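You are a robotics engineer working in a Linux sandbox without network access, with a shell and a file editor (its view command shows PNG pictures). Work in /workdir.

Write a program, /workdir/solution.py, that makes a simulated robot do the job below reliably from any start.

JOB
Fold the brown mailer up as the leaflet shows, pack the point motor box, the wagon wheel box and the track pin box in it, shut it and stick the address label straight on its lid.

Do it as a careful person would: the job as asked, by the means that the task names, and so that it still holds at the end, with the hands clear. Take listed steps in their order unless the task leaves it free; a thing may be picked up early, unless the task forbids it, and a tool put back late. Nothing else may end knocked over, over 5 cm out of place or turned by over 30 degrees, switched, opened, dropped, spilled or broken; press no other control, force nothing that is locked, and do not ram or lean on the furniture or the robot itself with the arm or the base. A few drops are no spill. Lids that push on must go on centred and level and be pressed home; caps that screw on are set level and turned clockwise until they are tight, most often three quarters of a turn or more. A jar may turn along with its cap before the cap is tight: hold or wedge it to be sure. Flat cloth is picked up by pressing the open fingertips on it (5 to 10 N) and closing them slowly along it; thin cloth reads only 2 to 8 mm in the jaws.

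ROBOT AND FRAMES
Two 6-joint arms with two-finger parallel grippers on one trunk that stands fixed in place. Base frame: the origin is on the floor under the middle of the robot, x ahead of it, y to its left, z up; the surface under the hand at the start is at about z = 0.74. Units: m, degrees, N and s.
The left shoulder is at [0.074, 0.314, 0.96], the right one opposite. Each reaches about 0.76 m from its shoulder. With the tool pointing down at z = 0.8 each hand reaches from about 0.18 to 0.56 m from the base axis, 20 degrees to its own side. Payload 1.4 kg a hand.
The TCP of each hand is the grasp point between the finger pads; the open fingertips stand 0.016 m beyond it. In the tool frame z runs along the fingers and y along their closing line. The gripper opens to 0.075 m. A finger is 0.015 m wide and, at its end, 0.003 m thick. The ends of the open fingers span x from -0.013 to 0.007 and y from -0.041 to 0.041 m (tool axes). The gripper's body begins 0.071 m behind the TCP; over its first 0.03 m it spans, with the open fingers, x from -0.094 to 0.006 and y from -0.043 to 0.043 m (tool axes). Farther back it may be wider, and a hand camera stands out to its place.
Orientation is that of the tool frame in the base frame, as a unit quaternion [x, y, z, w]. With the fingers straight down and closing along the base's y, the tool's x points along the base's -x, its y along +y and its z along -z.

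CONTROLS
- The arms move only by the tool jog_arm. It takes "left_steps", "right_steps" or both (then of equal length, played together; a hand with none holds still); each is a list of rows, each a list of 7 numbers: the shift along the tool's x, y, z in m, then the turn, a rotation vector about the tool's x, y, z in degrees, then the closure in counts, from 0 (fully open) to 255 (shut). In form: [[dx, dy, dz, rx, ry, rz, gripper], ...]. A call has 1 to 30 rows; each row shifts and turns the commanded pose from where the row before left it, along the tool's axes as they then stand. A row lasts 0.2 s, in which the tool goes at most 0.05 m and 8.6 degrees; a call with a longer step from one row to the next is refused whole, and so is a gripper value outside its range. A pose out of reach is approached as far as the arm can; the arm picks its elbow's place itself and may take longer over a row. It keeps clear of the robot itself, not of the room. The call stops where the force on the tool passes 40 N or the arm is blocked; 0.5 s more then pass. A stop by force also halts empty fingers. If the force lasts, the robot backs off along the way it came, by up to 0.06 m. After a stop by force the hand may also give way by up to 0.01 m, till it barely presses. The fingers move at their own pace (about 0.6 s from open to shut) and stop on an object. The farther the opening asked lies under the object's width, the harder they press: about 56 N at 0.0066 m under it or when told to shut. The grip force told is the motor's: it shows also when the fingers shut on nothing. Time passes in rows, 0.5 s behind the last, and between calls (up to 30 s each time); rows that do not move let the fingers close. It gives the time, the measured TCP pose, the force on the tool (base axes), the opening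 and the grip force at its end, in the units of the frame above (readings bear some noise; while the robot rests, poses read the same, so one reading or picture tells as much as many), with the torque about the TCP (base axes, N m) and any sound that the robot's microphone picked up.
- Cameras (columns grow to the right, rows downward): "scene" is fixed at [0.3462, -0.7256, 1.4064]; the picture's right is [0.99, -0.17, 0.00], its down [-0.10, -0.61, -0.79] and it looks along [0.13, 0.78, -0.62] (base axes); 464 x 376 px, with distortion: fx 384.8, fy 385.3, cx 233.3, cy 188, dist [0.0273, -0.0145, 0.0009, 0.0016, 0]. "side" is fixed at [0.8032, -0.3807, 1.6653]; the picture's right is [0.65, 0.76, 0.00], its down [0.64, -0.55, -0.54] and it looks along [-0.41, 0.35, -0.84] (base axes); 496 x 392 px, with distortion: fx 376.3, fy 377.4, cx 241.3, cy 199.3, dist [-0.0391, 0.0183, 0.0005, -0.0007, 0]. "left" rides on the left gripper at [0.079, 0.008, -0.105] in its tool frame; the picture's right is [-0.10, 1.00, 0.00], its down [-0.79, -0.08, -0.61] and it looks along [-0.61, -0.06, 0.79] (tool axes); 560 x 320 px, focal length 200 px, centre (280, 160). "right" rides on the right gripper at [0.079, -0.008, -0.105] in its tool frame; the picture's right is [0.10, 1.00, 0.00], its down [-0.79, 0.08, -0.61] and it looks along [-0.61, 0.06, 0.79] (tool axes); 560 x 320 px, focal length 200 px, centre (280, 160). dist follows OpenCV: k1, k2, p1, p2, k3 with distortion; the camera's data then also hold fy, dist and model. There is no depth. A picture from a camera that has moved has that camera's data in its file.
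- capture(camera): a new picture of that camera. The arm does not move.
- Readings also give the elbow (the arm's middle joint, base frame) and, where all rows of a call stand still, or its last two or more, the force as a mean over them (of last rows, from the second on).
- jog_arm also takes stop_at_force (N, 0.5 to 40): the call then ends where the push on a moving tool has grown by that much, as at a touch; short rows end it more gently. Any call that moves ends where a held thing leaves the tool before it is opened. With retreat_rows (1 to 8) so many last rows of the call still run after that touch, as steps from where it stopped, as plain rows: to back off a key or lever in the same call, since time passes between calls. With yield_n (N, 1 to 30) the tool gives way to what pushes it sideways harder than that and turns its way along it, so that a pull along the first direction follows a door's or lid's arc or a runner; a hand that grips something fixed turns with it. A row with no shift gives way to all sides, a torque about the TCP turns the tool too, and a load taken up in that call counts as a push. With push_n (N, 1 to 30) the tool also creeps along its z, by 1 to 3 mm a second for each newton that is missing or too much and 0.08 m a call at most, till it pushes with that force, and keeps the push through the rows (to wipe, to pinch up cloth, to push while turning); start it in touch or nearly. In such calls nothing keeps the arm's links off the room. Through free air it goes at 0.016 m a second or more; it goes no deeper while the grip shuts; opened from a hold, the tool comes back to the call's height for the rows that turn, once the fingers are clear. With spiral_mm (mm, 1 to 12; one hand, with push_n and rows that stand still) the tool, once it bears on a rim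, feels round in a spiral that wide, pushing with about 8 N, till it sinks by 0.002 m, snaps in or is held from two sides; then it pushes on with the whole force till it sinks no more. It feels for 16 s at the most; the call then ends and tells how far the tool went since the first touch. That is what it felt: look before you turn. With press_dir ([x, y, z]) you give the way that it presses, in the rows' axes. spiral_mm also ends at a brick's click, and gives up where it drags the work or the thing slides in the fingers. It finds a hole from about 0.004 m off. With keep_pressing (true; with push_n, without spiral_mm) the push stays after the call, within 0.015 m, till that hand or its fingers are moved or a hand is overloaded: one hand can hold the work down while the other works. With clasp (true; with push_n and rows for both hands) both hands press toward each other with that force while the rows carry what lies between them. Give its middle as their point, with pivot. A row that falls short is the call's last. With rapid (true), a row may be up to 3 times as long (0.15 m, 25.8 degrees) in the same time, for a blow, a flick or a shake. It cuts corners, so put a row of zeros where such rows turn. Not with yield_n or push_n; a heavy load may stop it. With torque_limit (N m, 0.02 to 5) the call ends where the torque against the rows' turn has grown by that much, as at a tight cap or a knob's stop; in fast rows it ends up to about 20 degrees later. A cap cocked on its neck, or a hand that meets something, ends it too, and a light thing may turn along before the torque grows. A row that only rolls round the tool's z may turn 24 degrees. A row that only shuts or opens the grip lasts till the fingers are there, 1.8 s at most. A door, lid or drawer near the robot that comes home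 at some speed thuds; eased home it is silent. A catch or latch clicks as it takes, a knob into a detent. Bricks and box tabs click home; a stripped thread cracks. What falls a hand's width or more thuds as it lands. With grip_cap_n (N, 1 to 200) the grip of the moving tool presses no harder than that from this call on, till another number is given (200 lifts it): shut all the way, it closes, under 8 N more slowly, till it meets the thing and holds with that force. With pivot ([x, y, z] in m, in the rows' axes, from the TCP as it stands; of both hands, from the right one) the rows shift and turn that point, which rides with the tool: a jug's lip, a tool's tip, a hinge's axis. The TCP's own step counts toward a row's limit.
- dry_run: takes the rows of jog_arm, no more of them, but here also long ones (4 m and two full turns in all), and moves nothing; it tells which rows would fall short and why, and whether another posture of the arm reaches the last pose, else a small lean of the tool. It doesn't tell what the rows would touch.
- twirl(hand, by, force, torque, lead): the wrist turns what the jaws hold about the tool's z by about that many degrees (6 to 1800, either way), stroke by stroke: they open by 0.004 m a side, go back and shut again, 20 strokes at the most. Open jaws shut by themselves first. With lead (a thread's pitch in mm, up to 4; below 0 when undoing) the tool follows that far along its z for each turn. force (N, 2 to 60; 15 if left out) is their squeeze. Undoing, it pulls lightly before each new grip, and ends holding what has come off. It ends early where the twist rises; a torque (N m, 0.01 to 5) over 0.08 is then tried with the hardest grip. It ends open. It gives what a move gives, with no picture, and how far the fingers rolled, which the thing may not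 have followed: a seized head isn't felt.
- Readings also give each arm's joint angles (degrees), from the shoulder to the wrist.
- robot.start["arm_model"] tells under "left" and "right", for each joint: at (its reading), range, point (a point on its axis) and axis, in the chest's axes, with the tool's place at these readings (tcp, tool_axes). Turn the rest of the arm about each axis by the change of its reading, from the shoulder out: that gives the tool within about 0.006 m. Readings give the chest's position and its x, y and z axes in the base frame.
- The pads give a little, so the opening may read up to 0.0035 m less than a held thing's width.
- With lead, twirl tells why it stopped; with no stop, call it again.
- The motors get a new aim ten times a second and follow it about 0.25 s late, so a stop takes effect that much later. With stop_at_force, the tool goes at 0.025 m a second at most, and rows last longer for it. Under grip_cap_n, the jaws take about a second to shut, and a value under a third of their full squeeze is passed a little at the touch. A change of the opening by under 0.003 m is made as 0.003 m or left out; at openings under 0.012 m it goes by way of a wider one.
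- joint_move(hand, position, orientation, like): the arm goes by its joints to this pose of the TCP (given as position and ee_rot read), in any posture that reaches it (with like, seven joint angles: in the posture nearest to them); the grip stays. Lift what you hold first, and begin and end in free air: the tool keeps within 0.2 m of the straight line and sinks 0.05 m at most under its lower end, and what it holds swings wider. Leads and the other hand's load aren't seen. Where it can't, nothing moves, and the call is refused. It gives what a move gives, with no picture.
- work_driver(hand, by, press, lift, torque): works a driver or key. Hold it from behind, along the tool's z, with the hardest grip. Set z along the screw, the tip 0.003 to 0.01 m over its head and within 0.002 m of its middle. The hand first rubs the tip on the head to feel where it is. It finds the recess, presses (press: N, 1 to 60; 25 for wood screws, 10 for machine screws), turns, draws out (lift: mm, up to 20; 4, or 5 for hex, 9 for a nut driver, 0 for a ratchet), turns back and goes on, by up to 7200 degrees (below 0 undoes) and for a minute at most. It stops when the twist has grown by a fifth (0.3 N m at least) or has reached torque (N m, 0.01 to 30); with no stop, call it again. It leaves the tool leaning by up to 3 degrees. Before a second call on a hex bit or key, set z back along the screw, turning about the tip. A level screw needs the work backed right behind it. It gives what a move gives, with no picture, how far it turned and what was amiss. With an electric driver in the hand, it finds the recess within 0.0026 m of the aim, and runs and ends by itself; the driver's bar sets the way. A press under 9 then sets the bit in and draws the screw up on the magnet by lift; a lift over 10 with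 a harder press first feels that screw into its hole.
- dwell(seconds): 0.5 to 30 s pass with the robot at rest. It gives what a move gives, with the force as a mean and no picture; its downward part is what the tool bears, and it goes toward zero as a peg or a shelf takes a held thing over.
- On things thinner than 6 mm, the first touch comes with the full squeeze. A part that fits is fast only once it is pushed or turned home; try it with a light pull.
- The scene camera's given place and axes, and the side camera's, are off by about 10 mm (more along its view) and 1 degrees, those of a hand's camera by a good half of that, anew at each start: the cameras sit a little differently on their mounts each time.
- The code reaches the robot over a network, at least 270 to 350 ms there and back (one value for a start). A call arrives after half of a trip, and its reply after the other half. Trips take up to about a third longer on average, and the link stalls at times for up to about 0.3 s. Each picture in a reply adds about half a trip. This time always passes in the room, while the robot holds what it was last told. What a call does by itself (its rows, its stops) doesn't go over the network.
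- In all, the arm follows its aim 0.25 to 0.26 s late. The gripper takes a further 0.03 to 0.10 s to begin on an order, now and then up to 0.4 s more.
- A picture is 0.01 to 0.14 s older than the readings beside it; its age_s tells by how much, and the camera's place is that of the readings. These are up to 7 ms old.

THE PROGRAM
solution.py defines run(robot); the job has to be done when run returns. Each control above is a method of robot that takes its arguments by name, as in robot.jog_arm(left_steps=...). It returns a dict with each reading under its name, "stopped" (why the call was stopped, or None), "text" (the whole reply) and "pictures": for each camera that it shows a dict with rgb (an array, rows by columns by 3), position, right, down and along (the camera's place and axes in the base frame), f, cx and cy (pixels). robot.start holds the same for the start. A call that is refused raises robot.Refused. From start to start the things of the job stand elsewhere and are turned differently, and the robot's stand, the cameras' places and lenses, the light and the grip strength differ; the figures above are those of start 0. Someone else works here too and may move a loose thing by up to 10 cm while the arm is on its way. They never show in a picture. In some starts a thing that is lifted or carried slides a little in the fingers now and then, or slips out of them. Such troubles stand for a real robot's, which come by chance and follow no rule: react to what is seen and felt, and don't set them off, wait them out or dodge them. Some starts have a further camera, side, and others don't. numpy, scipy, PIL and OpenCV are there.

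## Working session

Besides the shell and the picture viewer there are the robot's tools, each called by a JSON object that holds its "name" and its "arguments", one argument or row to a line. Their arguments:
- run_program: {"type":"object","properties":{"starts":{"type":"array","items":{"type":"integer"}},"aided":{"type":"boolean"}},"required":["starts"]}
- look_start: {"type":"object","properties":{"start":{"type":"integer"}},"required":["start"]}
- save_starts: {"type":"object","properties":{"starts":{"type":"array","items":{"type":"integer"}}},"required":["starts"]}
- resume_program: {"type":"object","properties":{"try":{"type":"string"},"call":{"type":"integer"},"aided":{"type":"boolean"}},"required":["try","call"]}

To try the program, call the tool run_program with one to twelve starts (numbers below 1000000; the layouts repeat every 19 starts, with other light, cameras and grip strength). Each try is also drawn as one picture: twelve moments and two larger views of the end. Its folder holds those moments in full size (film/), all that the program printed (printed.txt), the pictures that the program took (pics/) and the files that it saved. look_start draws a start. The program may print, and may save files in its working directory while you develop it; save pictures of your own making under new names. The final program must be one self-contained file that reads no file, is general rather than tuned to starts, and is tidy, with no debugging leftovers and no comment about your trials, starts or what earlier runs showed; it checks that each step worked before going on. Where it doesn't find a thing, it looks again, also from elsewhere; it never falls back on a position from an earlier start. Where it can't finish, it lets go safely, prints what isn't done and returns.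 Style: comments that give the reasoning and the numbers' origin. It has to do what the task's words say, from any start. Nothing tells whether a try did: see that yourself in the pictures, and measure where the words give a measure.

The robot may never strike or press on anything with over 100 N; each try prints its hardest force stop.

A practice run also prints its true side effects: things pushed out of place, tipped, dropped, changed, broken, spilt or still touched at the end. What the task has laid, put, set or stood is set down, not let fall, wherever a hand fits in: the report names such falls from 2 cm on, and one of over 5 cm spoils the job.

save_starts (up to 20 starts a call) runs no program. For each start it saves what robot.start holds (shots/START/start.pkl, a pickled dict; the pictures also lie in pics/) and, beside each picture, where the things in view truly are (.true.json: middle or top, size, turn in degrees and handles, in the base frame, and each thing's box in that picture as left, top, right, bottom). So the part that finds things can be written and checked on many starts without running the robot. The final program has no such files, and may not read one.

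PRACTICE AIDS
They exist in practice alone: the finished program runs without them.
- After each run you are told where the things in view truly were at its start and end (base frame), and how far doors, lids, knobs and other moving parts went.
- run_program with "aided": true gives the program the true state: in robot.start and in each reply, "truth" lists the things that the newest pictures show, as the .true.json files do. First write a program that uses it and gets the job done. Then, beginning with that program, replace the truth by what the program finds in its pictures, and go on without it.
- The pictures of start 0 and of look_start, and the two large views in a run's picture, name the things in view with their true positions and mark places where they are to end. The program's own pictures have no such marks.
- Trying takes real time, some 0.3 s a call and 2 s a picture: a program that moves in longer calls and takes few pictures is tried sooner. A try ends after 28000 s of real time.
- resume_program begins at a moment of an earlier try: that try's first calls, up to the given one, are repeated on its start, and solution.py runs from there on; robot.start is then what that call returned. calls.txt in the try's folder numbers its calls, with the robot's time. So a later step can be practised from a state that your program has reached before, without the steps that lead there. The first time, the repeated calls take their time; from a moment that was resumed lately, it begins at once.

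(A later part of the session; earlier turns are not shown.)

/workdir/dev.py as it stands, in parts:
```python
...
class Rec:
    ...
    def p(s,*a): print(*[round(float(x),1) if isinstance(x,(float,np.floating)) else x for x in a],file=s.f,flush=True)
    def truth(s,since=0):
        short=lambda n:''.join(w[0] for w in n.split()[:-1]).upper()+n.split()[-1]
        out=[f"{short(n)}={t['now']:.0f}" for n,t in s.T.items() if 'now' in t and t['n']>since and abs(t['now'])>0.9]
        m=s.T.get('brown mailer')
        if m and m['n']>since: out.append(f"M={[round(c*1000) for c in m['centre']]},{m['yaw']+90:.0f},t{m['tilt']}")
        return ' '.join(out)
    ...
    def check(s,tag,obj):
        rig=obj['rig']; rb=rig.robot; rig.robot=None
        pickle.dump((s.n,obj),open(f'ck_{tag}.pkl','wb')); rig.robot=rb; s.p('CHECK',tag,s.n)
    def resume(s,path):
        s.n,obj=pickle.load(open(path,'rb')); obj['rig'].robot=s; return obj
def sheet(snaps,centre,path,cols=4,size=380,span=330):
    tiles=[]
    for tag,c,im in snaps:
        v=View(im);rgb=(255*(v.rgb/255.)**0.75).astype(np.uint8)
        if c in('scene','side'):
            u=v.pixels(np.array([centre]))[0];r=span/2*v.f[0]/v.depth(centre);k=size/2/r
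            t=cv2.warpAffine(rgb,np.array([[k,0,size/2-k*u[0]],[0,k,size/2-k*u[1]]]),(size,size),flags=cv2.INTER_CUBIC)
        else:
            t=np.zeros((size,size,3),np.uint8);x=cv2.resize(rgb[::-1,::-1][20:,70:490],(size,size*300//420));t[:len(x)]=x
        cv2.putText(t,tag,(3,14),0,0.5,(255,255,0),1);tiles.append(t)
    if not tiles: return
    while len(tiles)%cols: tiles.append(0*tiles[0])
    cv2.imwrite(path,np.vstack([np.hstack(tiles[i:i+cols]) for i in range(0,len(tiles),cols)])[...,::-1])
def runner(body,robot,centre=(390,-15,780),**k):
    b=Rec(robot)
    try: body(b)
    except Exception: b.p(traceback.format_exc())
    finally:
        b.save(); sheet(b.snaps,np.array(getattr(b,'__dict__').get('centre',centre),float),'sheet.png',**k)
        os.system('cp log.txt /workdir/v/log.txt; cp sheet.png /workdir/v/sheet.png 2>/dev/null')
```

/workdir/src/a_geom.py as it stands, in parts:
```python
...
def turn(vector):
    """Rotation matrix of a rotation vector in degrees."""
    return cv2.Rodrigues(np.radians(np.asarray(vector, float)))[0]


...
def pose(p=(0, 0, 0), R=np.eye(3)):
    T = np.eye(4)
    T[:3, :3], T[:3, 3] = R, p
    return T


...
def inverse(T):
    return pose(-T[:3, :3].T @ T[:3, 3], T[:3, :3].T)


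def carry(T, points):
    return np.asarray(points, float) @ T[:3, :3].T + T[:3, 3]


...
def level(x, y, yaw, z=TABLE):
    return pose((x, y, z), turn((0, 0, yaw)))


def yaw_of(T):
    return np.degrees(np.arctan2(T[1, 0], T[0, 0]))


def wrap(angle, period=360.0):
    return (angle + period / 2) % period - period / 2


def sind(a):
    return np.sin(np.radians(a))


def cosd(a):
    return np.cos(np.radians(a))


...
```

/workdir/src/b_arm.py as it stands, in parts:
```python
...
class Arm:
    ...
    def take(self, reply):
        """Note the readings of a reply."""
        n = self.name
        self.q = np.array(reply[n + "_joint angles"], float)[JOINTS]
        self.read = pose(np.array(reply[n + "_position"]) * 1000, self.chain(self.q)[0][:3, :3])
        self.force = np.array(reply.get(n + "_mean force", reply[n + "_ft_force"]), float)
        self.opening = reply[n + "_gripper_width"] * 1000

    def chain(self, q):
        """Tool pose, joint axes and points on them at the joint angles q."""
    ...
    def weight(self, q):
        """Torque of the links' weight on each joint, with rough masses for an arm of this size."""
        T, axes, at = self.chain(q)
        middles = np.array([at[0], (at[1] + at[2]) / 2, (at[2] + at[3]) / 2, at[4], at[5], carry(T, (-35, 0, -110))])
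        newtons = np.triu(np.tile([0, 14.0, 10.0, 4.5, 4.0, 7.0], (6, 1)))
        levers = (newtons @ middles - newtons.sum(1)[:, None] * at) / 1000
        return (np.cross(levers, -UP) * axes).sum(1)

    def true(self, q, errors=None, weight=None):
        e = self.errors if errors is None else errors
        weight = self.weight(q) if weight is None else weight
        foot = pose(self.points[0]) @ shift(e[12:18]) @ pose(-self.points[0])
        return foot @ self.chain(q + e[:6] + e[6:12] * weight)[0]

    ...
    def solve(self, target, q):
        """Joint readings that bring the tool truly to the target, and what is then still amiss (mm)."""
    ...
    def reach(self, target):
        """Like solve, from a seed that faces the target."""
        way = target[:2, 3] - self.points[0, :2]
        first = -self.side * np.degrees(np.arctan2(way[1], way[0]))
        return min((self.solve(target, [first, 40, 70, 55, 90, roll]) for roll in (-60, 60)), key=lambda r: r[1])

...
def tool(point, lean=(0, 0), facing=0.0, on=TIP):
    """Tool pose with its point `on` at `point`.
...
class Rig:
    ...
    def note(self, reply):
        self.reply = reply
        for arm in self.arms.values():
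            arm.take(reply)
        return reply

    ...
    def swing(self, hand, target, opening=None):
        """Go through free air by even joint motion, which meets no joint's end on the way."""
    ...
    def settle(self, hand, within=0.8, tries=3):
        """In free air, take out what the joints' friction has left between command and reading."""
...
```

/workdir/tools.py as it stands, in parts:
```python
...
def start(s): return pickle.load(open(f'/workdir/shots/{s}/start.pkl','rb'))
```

View /workdir/v/sheet.png

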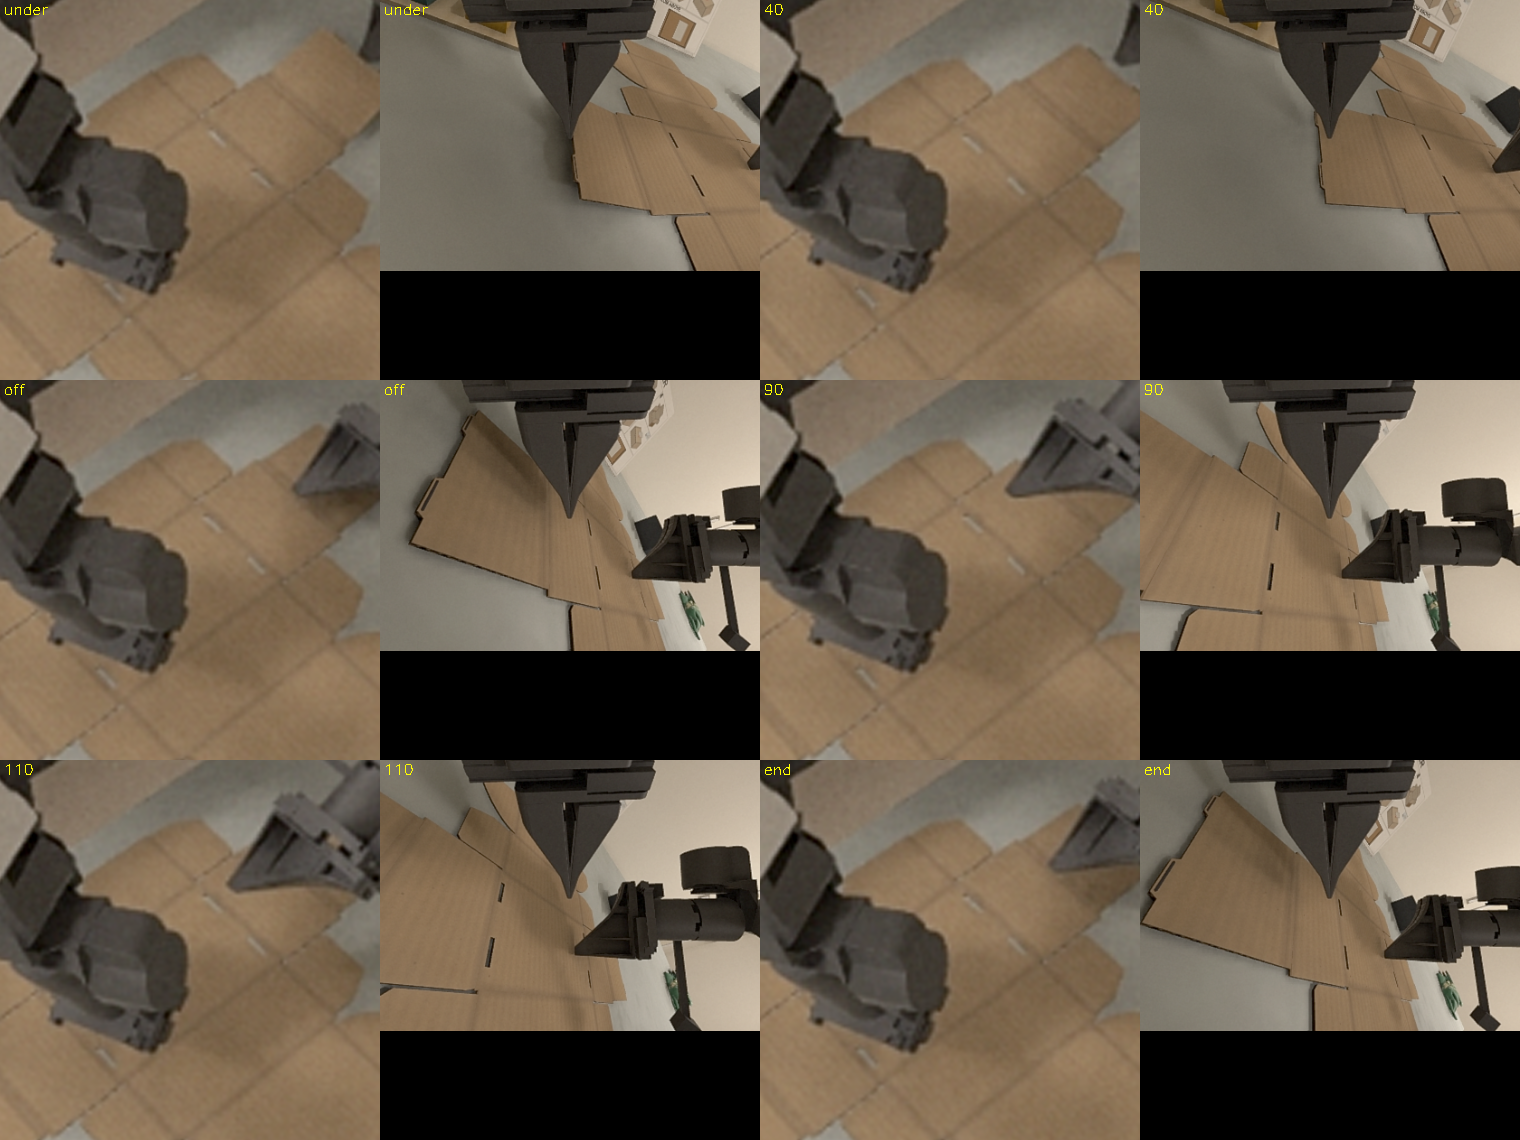

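```bash
cd /workdir; python - <<'E'
s=open('dev.py').read()
s=s.replace("def sheet(snaps,centre,path,cols=4,size=380,span=330):","def sheet(snaps,centre,path,cols=4,size=300,span=400):")
s=s.replace("t=np.zeros((size,size,3),np.uint8);x=cv2.resize(rgb[::-1,::-1][20:,70:490],(size,size*300//420));t[:len(x)]=x","t=cv2.resize(rgb[::-1,::-1][:,120:440],(size,size),interpolation=cv2.INTER_AREA)")
open('dev.py','w').write(s)
E
cat > solution.py <<'E'
import sys; sys.path.insert(0,'/workdir')
from dev import *
def body(b):
    o=b.resume('/workdir/runs/005_start0/ck_cal.pkl'); rig=o['rig']; M=o['M']; F=M.frame
    for a in rig.arms.values(): a.errors[20]-=2
    ON=np.array([3,20,16.])
    def st(tag,h='left',on=ON,cams=('left','side'),keep=False):
        a=rig.arms[h]; n=b.n
        for c in cams:
            im=b.capture(camera=c)['pictures'][c]
            if keep and c=='left': b.snaps.append((tag,c,im))
        b.p(tag,carry(inverse(F)@a.now(),on),a.force,b.truth(n))
    rig.swing('right',F@tool((0,-55,60),(10,25),20),0); rig.go('right',F@tool((0,-55,-3),(10,25),20),speed=60); st('hold','right')
    P=lambda y,z,l=12: F@tool((0,y,z),(0,-l),0,ON)
    rig.swing('left',P(250,60),40); rig.go('left',P(250,7)); rig.settle('left')
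    rig.go('left',P(250,-2),P(235,-2),speed=30,on=ON); st('in',keep=True)
    A=lambda a,r,l=12: P(170+r*cosd(a),r*sind(a),l)
    rig.go('left',A(3,65),speed=10,on=ON); st('3')
    for a in (10,20,30,40,50,60):
        rig.go('left',A(a-5,66,12+max(0,a-15)*.5),A(a,66,12+max(0,a-10)*.5),speed=20,on=ON); st(f'a{a}',keep=a in(20,40,60))
    rig.go('left',P(230,40,37),P(260,20,37),on=ON); st('off',keep=True)
    rig.note(b.dwell(seconds=10)); st('wait')
def run(robot): runner(body,robot)
E
```

```text
(no output)
```

{"name": "resume_program", "arguments": {
  "try": "005_start0",
  "call": 88,
  "aided": true
}}

```text
start 0: the program ran to its end; ended at 171 s after 37 calls; force stops 0; side effects: parcel is still touched; picture: runs/010_start0/film.png
truly, at the start (base frame, m): brown mailer middle [0.381, -0.015, 0.741], turned -89.0 degrees; point motor box middle [0.573, 0.393, 0.754], turned -5.0 degrees; brown mailer inside top [0.385, -0.015, 0.743], turned -89.0 degrees; wagon wheel box middle [0.565, 0.311, 0.754], turned -5.0 degrees; track pin box middle [0.557, 0.229, 0.754], turned -5.0 degrees; address label middle [0.507, -0.368, 0.815], turned -97.0 degrees; brown mailer right front ear middle [0.291, -0.131, 0.741], turned to -0.0 degrees (shut 90.0, open 0.0); brown mailer front wall middle [0.288, -0.016, 0.741], turned to 0.0 degrees (shut 90.0, open 0.0); brown mailer right outer wall middle [0.382, -0.145, 0.741], turned to -0.0 degrees (shut 90.0, open 0.0); brown mailer right wall top middle [0.383, -0.185, 0.741], turned to 0.0 degrees (shut 90.0, open 0.0); brown mailer right inner wall middle [0.383, -0.224, 0.741], turned to 0.0 degrees (shut 90.0, open 0.0); brown mailer right back ear middle [0.474, -0.13, 0.741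], turned to 0.0 degrees (shut 90.0, open 0.0); brown mailer back wall middle [0.474, -0.014, 0.741], turned to -0.0 degrees (shut 90.0, open 0.0); brown mailer left front ear middle [0.288, 0.099, 0.741], turned to -0.0 degrees (shut 90.0, open 0.0); brown mailer left outer wall middle [0.38, 0.115, 0.741], turned to -0.0 degrees (shut 90.0, open 0.0); brown mailer left back ear middle [0.472, 0.101, 0.741], turned to 0.0 degrees (shut 90.0, open 0.0)
truly, at the end (base frame, m): brown mailer middle [0.381, -0.015, 0.741], turned -89.0 degrees; point motor box middle [0.573, 0.393, 0.754], turned -5.0 degrees; brown mailer inside top [0.385, -0.015, 0.743], turned -89.0 degrees; wagon wheel box middle [0.565, 0.311, 0.754], turned -5.0 degrees; track pin box middle [0.557, 0.229, 0.754], turned -5.0 degrees; address label middle [0.507, -0.368, 0.815], turned -97.0 degrees; brown mailer left inner wall middle [0.38, 0.194, 0.747], turned to 8.8 degrees (shut 90.0, open 0.0); brown mailer right outer wall middle [0.383, -0.145, 0.742], turned to 0.0 degrees (shut 90.0, open 0.0); brown mailer left wall top middle [0.38, 0.155, 0.742], turned to 0.2 degrees (shut 90.0, open 0.0); brown mailer right back ear middle [0.474, -0.129, 0.742], turned to 0.0 degrees (shut 90.0, open 0.0); brown mailer right front ear middle [0.291, -0.131, 0.742], turned to 0.0 degrees (shut 90.0, open 0.0); brown mailer back wall middle [0.475, -0.014, 0.741], turned to 0.0 degrees (shut 90.0, open 0.0); brown mailer right wall top middle [0.383, -0.185, 0.742], turned to -0.0 degrees (shut 90.0, open 0.0); brown mailer front wall middle [0.289, -0.015, 0.742], turned to 0.0 degrees (shut 90.0, open 0.0); brown mailer left outer wall middle [0.38, 0.115, 0.741], turned to -0.0 degrees (shut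 90.0, open 0.0); brown mailer right inner wall middle [0.383, -0.224, 0.742], turned to -0.0 degrees (shut 90.0, open 0.0)
truly, parts that move: brown mailer right front ear turns from 90 (shut) to 0 (open) degrees: -0 at the start, -0 to -0 on the way, 0 at the end; brown mailer front wall turns from 90 (shut) to 0 (open) degrees: 0 at the start, 0 to 0 on the way, 0 at the end; brown mailer right outer wall turns from 90 (shut) to 0 (open) degrees: -0 at the start, -0 to -0 on the way, 0 at the end; brown mailer right wall top turns from 90 (shut) to 0 (open) degrees: 0 at the start, 0 to 0 on the way, -0 at the end; brown mailer right inner wall turns from 90 (shut) to 0 (open) degrees: 0 at the start, 0 to 0 on the way, -0 at the end; brown mailer right back ear turns from 90 (shut) to 0 (open) degrees: 0 at the start, 0 to 0 on the way, 0 at the end; brown mailer back wall turns from 90 (shut) to 0 (open) degrees: -0 at the start, -0 to -0 on the way, 0 at the end; brown mailer left front ear turns from 90 (shut) to 0 (open) degrees: -0 at the start, -0 to -0 on the way, -0 at the end
```

```bash
cd /workdir; cat v/log.txt
```

```text
hold [ -8.3 -36.   10.3] [-0.5 -5.4 15.2] M=[381, -15, 741],1,t0
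in [ -1.3 247.3   0.3] [ 0.1  5.2 14.2] M=[381, -15, 741],1,t0
3 [ -1.5 243.4   1.9] [-0.3  2.9  0.7] M=[381, -15, 741],1,t0
a10 [ -1.  243.4   8.2] [-0.1  1.9 -0.9] LOwall=2 M=[381, -15, 741],1,t0
a20 [ -1.2 242.5  19. ] [1.5 2.7 0. ] LOwall=4 LIwall=3 LWtop=3 M=[381, -15, 741],1,t0
a30 [ -1.4 239.9  29.2] [-1.1  3.6  0.5] LOwall=4 LIwall=6 LWtop=7 M=[381, -15, 741],1,t0
a40 [ -1.6 236.4  35.6] [0.7 5.4 0.5] LOwall=2 LIwall=11 LWtop=11 M=[381, -15, 741],1,t0
a50 [ -1.7 231.5  41.9] [0.8 6.4 2.4] LIwall=17 LWtop=15 M=[381, -15, 741],1,t0
a60 [ -2.  226.   47.9] [-0.5 10.4  6.9] LIwall=25 LWtop=13 M=[381, -15, 741],1,t0
off [ -1.8 262.3  17.5] [-1.1  0.2  0.5] LIwall=9 M=[381, -15, 741],1,t0
wait [ -1.4 262.   17.6] [-0.8 -0.2  0.3] LIwall=9 M=[381, -15, 741],1,t0
```

View /workdir/v/sheet.png

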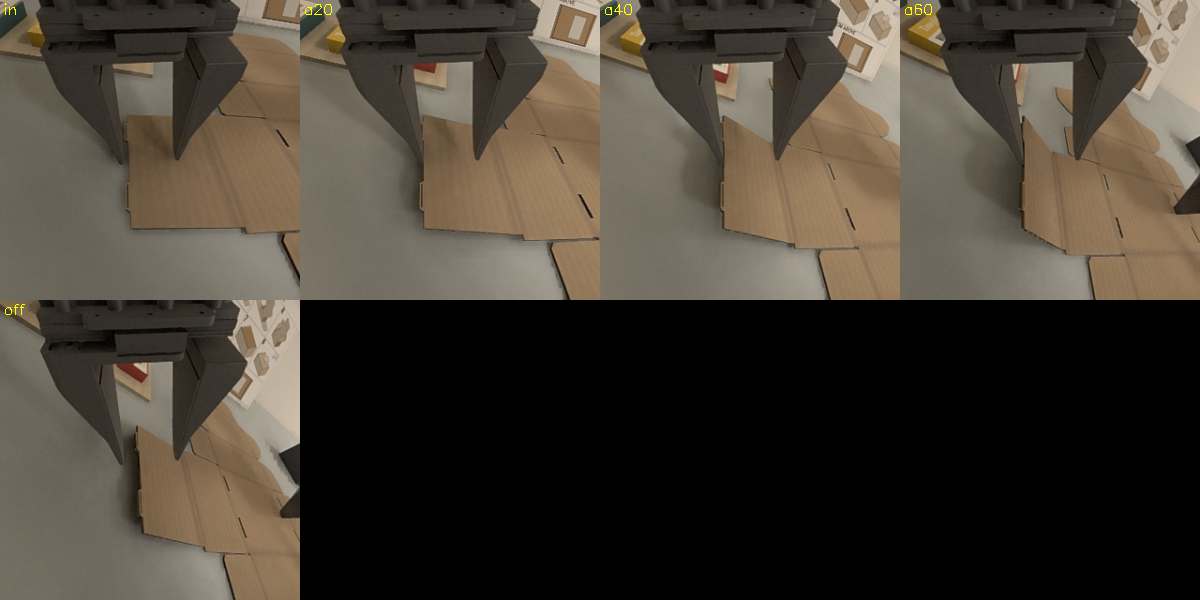

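```bash
cd /workdir
cat > lay.py <<'E'
from dev import *
import json
def truth(s):
    T={}
    for f in glob.glob(f'/workdir/shots/{s}/pics/*.true.json'):
        for t in json.load(open(f))['things']: T[t['name']]=t
    return T
if __name__=='__main__':
  for s in range(19):
    T=truth(s); m=T['brown mailer']; F=level(m['centre'][0]*1000,m['centre'][1]*1000,m['yaw']+90)
    st=pickle.load(open(f'shots/{s}/start.pkl','rb'))
    o=f"{s:2d} M({F[0,3]:.0f},{F[1,3]:4.0f},{yaw_of(F):3.0f}) "
    for n in ('point motor box','wagon wheel box','track pin box','address label'):
        if n in T:
            p=carry(inverse(F),np.array(T[n]['centre'])*1000); o+=f"{n[0]}({p[0]:4.0f},{p[1]:4.0f},{wrap(T[n]['yaw']-yaw_of(F),180):3.0f}) "
        else: o+=' '*17
    o+=str(np.round(np.array(st['pictures']['scene']['position'])*1000))+(' side' if 'side' in st['pictures'] else '')
    print(o)
E
python lay.py; python -c "
import json,glob
n=set()
for f in glob.glob('/workdir/shots/*/pics/*.true.json'):
    for t in json.load(open(f))['things']: n.add(t['name'])
print(n)"
```

```text
 0 M(381, -15,  1) p( 199, 405, -6) w( 190, 323, -6) t( 180, 241, -6) a( 120,-355, 82) [ 346. -726. 1406.] side
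 1 M(280,  33, 22) p( 196, 433, -8) w( 184, 353, -8) t( 172, 271, -8) a(  -3,-357, 45) [ 856. -415. 1553.] side
 2 M(381, -21,  0) p( 107, 465,-35) w(  60, 397,-35) t(  13, 330,-35) a(  71,-380,-81) [ 615. -688. 1515.] side
 3 M(430, -65, -2) p( 170, 482, 11) w( 187, 402, 11) t( 203, 321, 11) a( 110,-377, 87) [ 202. -737. 1456.] side
 4 M(418, -17, -7) p( 238, 356, 42) w( 184, 416, 42) t( 129, 477, 42) a( 153,-330,-82) [ 112.  510. 1689.] side
 5 M(361, -71,-27) p( -81, 380, 78) w(  -1, 362, 78) t(  79, 345, 78) a( 255,-326,-31) [ 292. -804. 1536.] side
 6 M(265, -67,-21) p( -67, 348,-35) w( -20, 415,-35) t(  27, 483,-35) a( 231,-294,-47) [ 504. -622. 1590.] side
 7 M(294,  77, 12) p( 147, 387, 61) w( 218, 347, 61) t( 289, 308, 61) a(  69,-366, 48) [  836. -1233.  1794.] side
 8 M(436,  28, -3) p(  69, 484,-18) w(  44, 407,-18) t(  19, 328,-18) a(  71,-364,-83) [ 292. -559. 1599.] side
 9 M(331, -71, -8) p( 219, 437,-38) w( 169, 371,-38) t( 119, 307,-38) a( 139,-366,-78) [ 850. -432. 1640.] side
10 M(404, -66,-19) p(  51, 425, 74) w( 128, 402, 74) t( 207, 378, 74) a( 231,-292,-50) [ 256. -587. 1640.] side
11 M(279, -20, 16) p( 337, 285, 81) w( 256, 298, 81) t( 175, 312, 81) a(  -1,-376, 70) [ 356. -566. 1685.] side
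12 M(387, -19, -6) p(  87, 378,-75) w( 166, 399,-75) t( 246, 419,-75) a( 151,-360,-61) [ 166. -552. 1624.] side
13 M(427, -17,  5) p(  -3, 377,-78) w(  77, 394,-78) t( 157, 411,-78) a(  88,-363, 85) [ 278. -554. 1654.] side
14 M(249, -17,-12) p(  88, 482, 14) w( 109, 402, 14) t( 129, 323, 14) a( 192,-384,-56) [ 191. -658. 1588.] side
15 M(261, -16,  7) p(  29, 376,-90) w( 111, 375,-90) t( 193, 375,-90) a(  59,-361,-76) [ 690. -532. 1590.] side
16 M(250,  27, 17) p( 267, 407,-39) w( 215, 344,-39) t( 163, 281,-39) a(  32,-409, 67) [ 722. -984. 1557.] side
17 M(442,-122,-16) p( -56, 348,-53) w(   9, 398,-53) t(  73, 448,-53) a( 162,-266, 79) [ -161. -1285.  1837.] side
18 M(308,  26,  1) p(  52, 377,-82) w( 133, 388,-82) t( 214, 398,-82) a( 101,-347, 63) [ 732. -456. 1619.] side
{'order board', 'brown mailer right front ear', 'label feeder', 'brown mailer', 'brown mailer left wall top', 'address label', 'brown mailer inside', 'brown mailer left outer wall', 'track pin box', 'brown mailer right lid wing', 'brown mailer left lid wing', 'brown mailer right inner wall', 'brown mailer lid', 'brown mailer right outer wall', 'wagon wheel box', 'brown mailer front wall', 'point motor box', 'brown mailer left back ear', 'brown mailer back wall', 'brown mailer right wall top', 'brown mailer left front ear', 'brown mailer left inner wall', 'brown mailer right back ear'}
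```

```bash
cd /workdir; cat >> dev.py <<'E'
def start_cal(b):
    o=b.resume('/workdir/runs/005_start0/ck_cal.pkl')
    for a in o['rig'].arms.values(): a.errors[20]-=2
    return o
def stater(b,rig,F):
    def st(tag,h='left',on=TIP,cams=None,keep=()):
        a=rig.arms[h]; n=b.n
        for c in cams or (h,'side','scene'):
            im=b.capture(camera=c)['pictures'][c]
            if c in keep: b.snaps.append((tag,c,im))
        b.p(f'[{b.n}]',tag,carry(inverse(F)@a.now(),on),a.force,f'w{a.opening:.0f}',b.truth(n))
    return st
E
cat > t8.py <<'E'
from dev import *
class R: start=pickle.load(open('shots/0/start.pkl','rb'))
rig=Rig(R); a=rig.arms['left']
for p in [(480,90,770),(440,90,800),(385,90,790),(300,90,770),(385,0,750),(385,-80,800),(440,0,930),(500,0,900)]:
    out=[]
    for az in range(0,360,45):
        best=-1
        for l in range(0,91,5):
            ok=min(a.reach(tool(p,(l*cosd(az),l*sind(az)),f))[1] for f in (-40,))<2
            if ok: best=l
            elif best>=0: break
        out.append(f'{az}:{best}')
    print(p,' '.join(out))
E
python t8.py
```

```text
(480, 90, 770) 0:80 45:80 90:5 135:0 180:0 225:10 270:90 315:75
(440, 90, 800) 0:80 45:80 90:15 135:10 180:10 225:25 270:90 315:75
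(385, 90, 790) 0:80 45:75 90:30 135:20 180:20 225:45 270:85 315:70
(300, 90, 770) 0:80 45:70 90:40 135:30 180:40 225:65 270:85 315:60
(385, 0, 750) 0:85 45:55 90:15 135:10 180:10 225:45 270:85 315:70
(385, -80, 800) 0:90 45:-1 90:-1 135:-1 180:-1 225:-1 270:90 315:80
(440, 0, 930) 0:90 45:-1 90:-1 135:-1 180:-1 225:-1 270:90 315:90
(500, 0, 900) 0:90 45:-1 90:-1 135:-1 180:-1 225:-1 270:90 315:90
```

```bash
cd /workdir; cat > solution.py <<'E'
import sys; sys.path.insert(0,'/workdir')
from dev import *
def body(b):
    o=start_cal(b); rig=o['rig']; M=o['M']; F=M.frame; st=stater(b,rig,F)
    ON=np.array([3,20,16.]); O=np.zeros(3)
    rig.swing('right',F@tool((0,-55,60),(10,25),20),0); rig.go('right',F@tool((0,-55,-3),(10,25),20),speed=60); st('hold','right')
    P=lambda y,z,l=12: F@tool((92,y,z),(0,-l),0,ON)
    rig.swing('left',P(149,60),40); rig.go('left',P(149,7)); rig.settle('left')
    rig.go('left',P(149,1.5),P(143,0),P(134,-1),speed=30,on=ON); st('in',on=ON,keep=('left',))
    A=lambda a,r,l=12: P(90+r*cosd(a),r*sind(a),l)
    rig.go('left',A(4,44),speed=10,on=ON)
    for a in (20,40,60,80,100):
        rig.go('left',A(a-10,46),A(a,46),speed=20,on=ON); st(f'a{a}',on=ON,keep=('left',) if a in(40,80) else ())
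    rig.go('left',P(110,75),on=ON); st('off',keep=('left',))
    b.check('ear',o)
def run(robot): runner(body,robot)
E
```

```text
(no output)
```

{"name": "resume_program", "arguments": {
  "try": "005_start0",
  "call": 88,
  "aided": true
}}

```text
start 0: the program ran to its end; ended at 162 s after 39 calls; force stops 0; side effects: parcel is still touched; picture: runs/011_start0/film.png
truly, at the start (base frame, m): brown mailer middle [0.381, -0.015, 0.741], turned -89.0 degrees; point motor box middle [0.573, 0.393, 0.754], turned -5.0 degrees; brown mailer inside top [0.385, -0.015, 0.743], turned -89.0 degrees; wagon wheel box middle [0.565, 0.311, 0.754], turned -5.0 degrees; track pin box middle [0.557, 0.229, 0.754], turned -5.0 degrees; address label middle [0.507, -0.368, 0.815], turned -97.0 degrees; brown mailer right front ear middle [0.291, -0.131, 0.741], turned to -0.0 degrees (shut 90.0, open 0.0); brown mailer front wall middle [0.288, -0.016, 0.741], turned to 0.0 degrees (shut 90.0, open 0.0); brown mailer right outer wall middle [0.382, -0.145, 0.741], turned to -0.0 degrees (shut 90.0, open 0.0); brown mailer right wall top middle [0.383, -0.185, 0.741], turned to 0.0 degrees (shut 90.0, open 0.0); brown mailer right inner wall middle [0.383, -0.224, 0.741], turned to 0.0 degrees (shut 90.0, open 0.0); brown mailer right back ear middle [0.474, -0.13, 0.741], turned to 0.0 degrees (shut 90.0, open 0.0); brown mailer back wall middle [0.474, -0.014, 0.741], turned to -0.0 degrees (shut 90.0, open 0.0); brown mailer left front ear middle [0.288, 0.099, 0.741], turned to -0.0 degrees (shut 90.0, open 0.0); brown mailer left outer wall middle [0.38, 0.115, 0.741], turned to -0.0 degrees (shut 90.0, open 0.0); brown mailer left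 back ear middle [0.472, 0.101, 0.741], turned to 0.0 degrees (shut 90.0, open 0.0)
truly, at the end (base frame, m): brown mailer middle [0.382, -0.014, 0.741], turned -90.0 degrees; point motor box middle [0.573, 0.393, 0.754], turned -5.0 degrees; brown mailer inside top [0.386, -0.014, 0.743], turned -90.0 degrees; wagon wheel box middle [0.565, 0.311, 0.754], turned -5.0 degrees; track pin box middle [0.557, 0.229, 0.754], turned -5.0 degrees; address label middle [0.507, -0.368, 0.815], turned -97.0 degrees; brown mailer right outer wall middle [0.383, -0.144, 0.742], turned to 0.0 degrees (shut 90.0, open 0.0); brown mailer left back ear middle [0.472, 0.102, 0.742], turned to -0.0 degrees (shut 90.0, open 0.0); brown mailer right back ear middle [0.474, -0.129, 0.742], turned to 0.0 degrees (shut 90.0, open 0.0); brown mailer right front ear middle [0.291, -0.13, 0.742], turned to 0.0 degrees (shut 90.0, open 0.0); brown mailer back wall middle [0.475, -0.014, 0.741], turned to 0.0 degrees (shut 90.0, open 0.0); brown mailer right wall top middle [0.383, -0.184, 0.742], turned to -0.0 degrees (shut 90.0, open 0.0); brown mailer front wall middle [0.289, -0.015, 0.742], turned to 0.0 degrees (shut 90.0, open 0.0); brown mailer left lid wing middle [0.565, 0.096, 0.742], turned to -0.0 degrees (shut 90.0, open 0.0); brown mailer left outer wall middle [0.38, 0.116, 0.742], turned to 0.0 degrees (shut 90.0, open 0.0); brown mailer left wall top middle [0.38, 0.155, 0.742], turned to -0.0 degrees (shut 90.0, open 0.0)
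truly, parts that move: brown mailer right front ear turns from 90 (shut) to 0 (open) degrees: -0 at the start, -0 to -0 on the way, 0 at the end; brown mailer front wall turns from 90 (shut) to 0 (open) degrees: 0 at the start, 0 to 0 on the way, 0 at the end; brown mailer right outer wall turns from 90 (shut) to 0 (open) degrees: -0 at the start, -0 to -0 on the way, 0 at the end; brown mailer right wall top turns from 90 (shut) to 0 (open) degrees: 0 at the start, 0 to 0 on the way, -0 at the end; brown mailer right inner wall turns from 90 (shut) to 0 (open) degrees: 0 at the start, 0 to 0 on the way, -0 at the end; brown mailer right back ear turns from 90 (shut) to 0 (open) degrees: 0 at the start, 0 to 0 on the way, 0 at the end; brown mailer back wall turns from 90 (shut) to 0 (open) degrees: -0 at the start, -0 to -0 on the way, 0 at the end; brown mailer left front ear turns from 90 (shut) to 0 (open) degrees: -0 at the start, -0 to -0 on the way, -0 at the end
```

```bash
cd /workdir; cat v/log.txt
```

```text
[93] hold [ -0.7 -53.1   3.3] [-0.8 -6.6 17.3] w0 M=[381, -15, 741],1,t0
[102] in [ 90.3 145.2   2.1] [-1.3  4.8  6.6] w40 M=[381, -15, 741],1,t0
[107] a20 [ 91.2 140.7  12.2] [ 0.9  1.1 -2.7] w40 LBear=9 M=[381, -15, 741],0,t0
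[111] a40 [ 92.7 127.4  27.4] [-0.8  0.   0.2] w40 M=[381, -15, 741],0,t0
[115] a60 [ 92.8 116.3  38.5] [-1.5  0.6  0.2] w40 M=[381, -15, 741],0,t0
[119] a80 [92.9 98.5 45.8] [-0.2  0.4  0.7] w40 M=[382, -15, 741],0,t0
[123] a100 [92.9 83.3 45.5] [-1.4  1.4  0.9] w40 M=[382, -14, 741],0,t0
[127] off [92.2 91.4 76.7] [ 2.  -0.7  0.4] w40 M=[382, -14, 741],0,t0
CHECK ear 127
```

View /workdir/v/sheet.png

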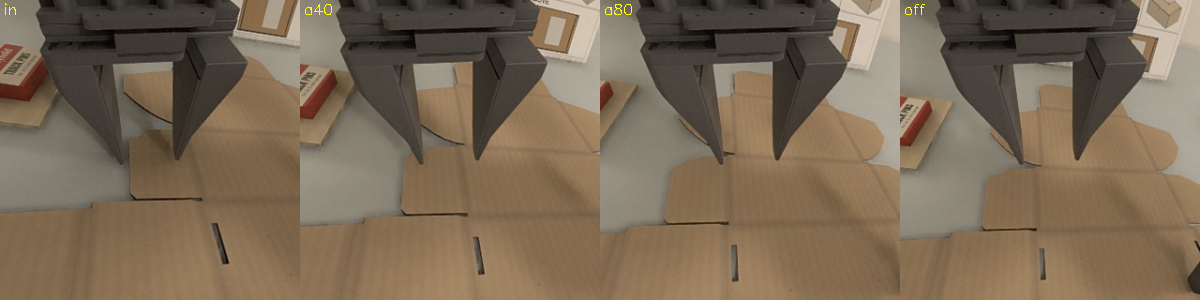

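```bash
cd /workdir; cat > t9.py <<'E'
from dev import *
import copy
np.set_printoptions(precision=2)
D=[]
for r in ('006','007','008','009','010','011'):
    n,o=pickle.load(open('runs/005_start0/ck_cal.pkl','rb')); rig=o['rig']
    L=pickle.load(open(f'runs/{r}_start0/log.pkl','rb'))
    for name,k,rep in L[1:]:
        if name!='jog_arm': continue
        if rep['stopped'] or any('reach' in x for x in rep): break
        for h,a in rig.arms.items():
            if h+'_steps' not in k: continue
            q=a.aim_q; prev=q
            for row in k[h+'_steps']:
                a.command=a.command@pose(np.array(row[:3])*1000,turn(row[3:6]))
                prev=q; q,_=a.solve(a.command,q) if not a.errors.any() else (setattr(a,'errors',np.zeros(24)) or a.solve(a.command,q))
            last=q-a.aim_q
            a.aim_q=q; a.take(rep)
            T,ax,at=a.chain(a.q)
            F=a.force; Mo=np.array(rep[h+'_moment'])
            tau=np.cross(ax,(T[:3,3]-at)/1000)@F+ax@Mo
            D.append((q-a.q,tau,q-prev,a.weight(a.q),np.linalg.norm(F)))
dq,tau,v,w,Fn=[np.array(x) for x in zip(*D)]
print(len(dq))
for j in range(6):
    A=np.c_[dq[:,j],np.ones(len(dq)),w[:,j]]
    c=np.linalg.lstsq(A,-tau[:,j],rcond=None)[0]
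    free=(Fn<2.5)&(abs(v[:,j])>0.15)
    B=np.c_[np.sign(v[free,j]),np.ones(free.sum()),w[free,j]]
    d=np.linalg.lstsq(B,dq[free,j],rcond=None)[0]
    print(j,'kp Nm/rad',c[0]*57.3,c[1:],'res',np.std(A@c+tau[:,j]).round(3),'rng',np.ptp(dq[:,j]).round(1),'| free lag',d,np.std(B@d-dq[free,j]).round(2),free.sum())
E
python t9.py
```

```text
64
0 kp Nm/rad 220.0969436297898 [0.46 0.  ] res 0.595 rng 1.2 | free lag [ 0.01 -0.08  0.  ] 0.14 23
1 kp Nm/rad 107.64168083377098 [ 0.96 -0.09] res 1.419 rng 1.9 | free lag [0.12 0.04 0.01] 0.46 34
2 kp Nm/rad 38.582235250075044 [ 3.14 -0.71] res 0.664 rng 1.9 | free lag [ 0.17 -2.88  0.66] 0.4 36
3 kp Nm/rad 10.790199290631193 [-0.12  0.21] res 0.274 rng 2.5 | free lag [ 0.11 -0.04 -1.07] 0.27 38
4 kp Nm/rad 12.228603599542865 [-0.03  0.52] res 0.103 rng 14.1 | free lag [-0.02  0.06 -1.51] 0.09 16
5 kp Nm/rad 8.830205532347225 [-0.    0.43] res 0.059 rng 3.4 | free lag [ 0.3  -0.03 -5.41] 0.24 23
```

```bash
cd /workdir; cat > solution.py <<'E'
import sys; sys.path.insert(0,'/workdir')
from dev import *
def body(b):
    o=start_cal(b); rig=o['rig']; M=o['M']; F=M.frame; D=[]
    def st(tag,h,on,show=True):
        a=rig.arms[h]; T,ax,at=a.chain(a.q); Mo=np.array(rig.reply[h+'_moment'])
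        tau=np.cross(ax,(T[:3,3]-at)/1000)@a.force+ax@Mo
        D.append((h,a.aim_q,a.q,a.force,Mo,tau))
        if show: b.p(tag,carry(inverse(F)@a.now(),on),a.force,np.round(a.aim_q-a.q,1),np.round(tau*10))
    for h,x,y,lean,facing,op in (('left',92,170,(0,-12),0,40),('left',0,0,(0,0),-90,0),('right',-90,-170,(0,12),0,40)):
        on=np.array([3,SIDE[h]*op/2,16.]); P=lambda dx,dy,z: F@tool((x+dx,y+dy,z),lean,facing,on)
        rig.swing(h,P(0,0,60),op); rig.go(h,P(0,0,12))
        for z in (8,6,4,2,0,-2,-4,-8): rig.go(h,P(0,0,z)); st(f'z{z}',h,on)
        for dx,dy in ((6,0),(12,0),(0,0),(-12,0),(0,0),(0,6),(0,12),(0,0),(0,-12),(0,0)): rig.go(h,P(dx,dy,-8)); st(f'd{dx},{dy}',h,on,show=abs(dx+dy)==12)
        for z in (-4,0,2,4,6): rig.go(h,P(0,0,z)); st(f'z{z}',h,on)
        rig.go(h,P(0,0,100)); rig.swing(h,tool((300,SIDE[h]*400,950)))
    pickle.dump(D,open('/workdir/v/stiff.pkl','wb'))
def run(robot): runner(body,robot)
E
```

```text
(no output)
```

{"name": "resume_program", "arguments": {
  "try": "005_start0",
  "call": 88,
  "aided": false
}}

```text
start 0: the program ran to its end; ended at 222 s after 81 calls; force stops 0; side effects: none; picture: runs/012_start0/film.png
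truly, at the start (base frame, m): brown mailer middle [0.381, -0.015, 0.741], turned -89.0 degrees; point motor box middle [0.573, 0.393, 0.754], turned -5.0 degrees; brown mailer inside top [0.385, -0.015, 0.743], turned -89.0 degrees; wagon wheel box middle [0.565, 0.311, 0.754], turned -5.0 degrees; track pin box middle [0.557, 0.229, 0.754], turned -5.0 degrees; address label middle [0.507, -0.368, 0.815], turned -97.0 degrees; brown mailer right front ear middle [0.291, -0.131, 0.741], turned to -0.0 degrees (shut 90.0, open 0.0); brown mailer front wall middle [0.288, -0.016, 0.741], turned to 0.0 degrees (shut 90.0, open 0.0); brown mailer right outer wall middle [0.382, -0.145, 0.741], turned to -0.0 degrees (shut 90.0, open 0.0); brown mailer right wall top middle [0.383, -0.185, 0.741], turned to 0.0 degrees (shut 90.0, open 0.0); brown mailer right inner wall middle [0.383, -0.224, 0.741], turned to 0.0 degrees (shut 90.0, open 0.0); brown mailer right back ear middle [0.474, -0.13, 0.741], turned to 0.0 degrees (shut 90.0, open 0.0); brown mailer back wall middle [0.474, -0.014, 0.741], turned to -0.0 degrees (shut 90.0, open 0.0); brown mailer left front ear middle [0.288, 0.099, 0.741], turned to -0.0 degrees (shut 90.0, open 0.0); brown mailer left outer wall middle [0.38, 0.115, 0.741], turned to -0.0 degrees (shut 90.0, open 0.0); brown mailer left back ear middle [0.472, 0.101, 0.741], turned to 0.0 degrees (shut 90.0, open 0.0)
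truly, at the end (base frame, m): brown mailer middle [0.381, -0.015, 0.741], turned -89.0 degrees; point motor box middle [0.573, 0.393, 0.754], turned -5.0 degrees; brown mailer inside top [0.385, -0.015, 0.743], turned -89.0 degrees; wagon wheel box middle [0.565, 0.311, 0.754], turned -5.0 degrees; track pin box middle [0.557, 0.229, 0.754], turned -5.0 degrees; address label middle [0.507, -0.368, 0.815], turned -97.0 degrees; brown mailer right inner wall middle [0.383, -0.224, 0.742], turned to -0.0 degrees (shut 90.0, open 0.0); label feeder middle [0.55, -0.373, 0.777], turned -97.0 degrees; brown mailer right wall top middle [0.383, -0.185, 0.742], turned to -0.0 degrees (shut 90.0, open 0.0); brown mailer left inner wall middle [0.38, 0.194, 0.742], turned to -0.0 degrees (shut 90.0, open 0.0); brown mailer left wall top middle [0.38, 0.155, 0.742], turned to -0.0 degrees (shut 90.0, open 0.0); brown mailer right outer wall middle [0.383, -0.145, 0.742], turned to 0.0 degrees (shut 90.0, open 0.0); brown mailer right front ear middle [0.291, -0.131, 0.742], turned to 0.0 degrees (shut 90.0, open 0.0); order board middle [0.565, 0.313, 0.743], turned -5.0 degrees; brown mailer left outer wall middle [0.38, 0.115, 0.742], turned to 0.0 degrees (shut 90.0, open 0.0); brown mailer left front ear middle [0.289, 0.099, 0.742], turned to 0.0 degrees (shut 90.0, open 0.0)
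truly, parts that move: brown mailer right front ear turns from 90 (shut) to 0 (open) degrees: -0 at the start, -0 to -0 on the way, 0 at the end; brown mailer front wall turns from 90 (shut) to 0 (open) degrees: 0 at the start, 0 to 0 on the way, 0 at the end; brown mailer right outer wall turns from 90 (shut) to 0 (open) degrees: -0 at the start, -0 to -0 on the way, 0 at the end; brown mailer right wall top turns from 90 (shut) to 0 (open) degrees: 0 at the start, 0 to 0 on the way, -0 at the end; brown mailer right inner wall turns from 90 (shut) to 0 (open) degrees: 0 at the start, 0 to 0 on the way, -0 at the end; brown mailer right back ear turns from 90 (shut) to 0 (open) degrees: 0 at the start, 0 to 0 on the way, 0 at the end; brown mailer back wall turns from 90 (shut) to 0 (open) degrees: -0 at the start, -0 to -0 on the way, 0 at the end; brown mailer left front ear turns from 90 (shut) to 0 (open) degrees: -0 at the start, -0 to -0 on the way, 0 at the end
```

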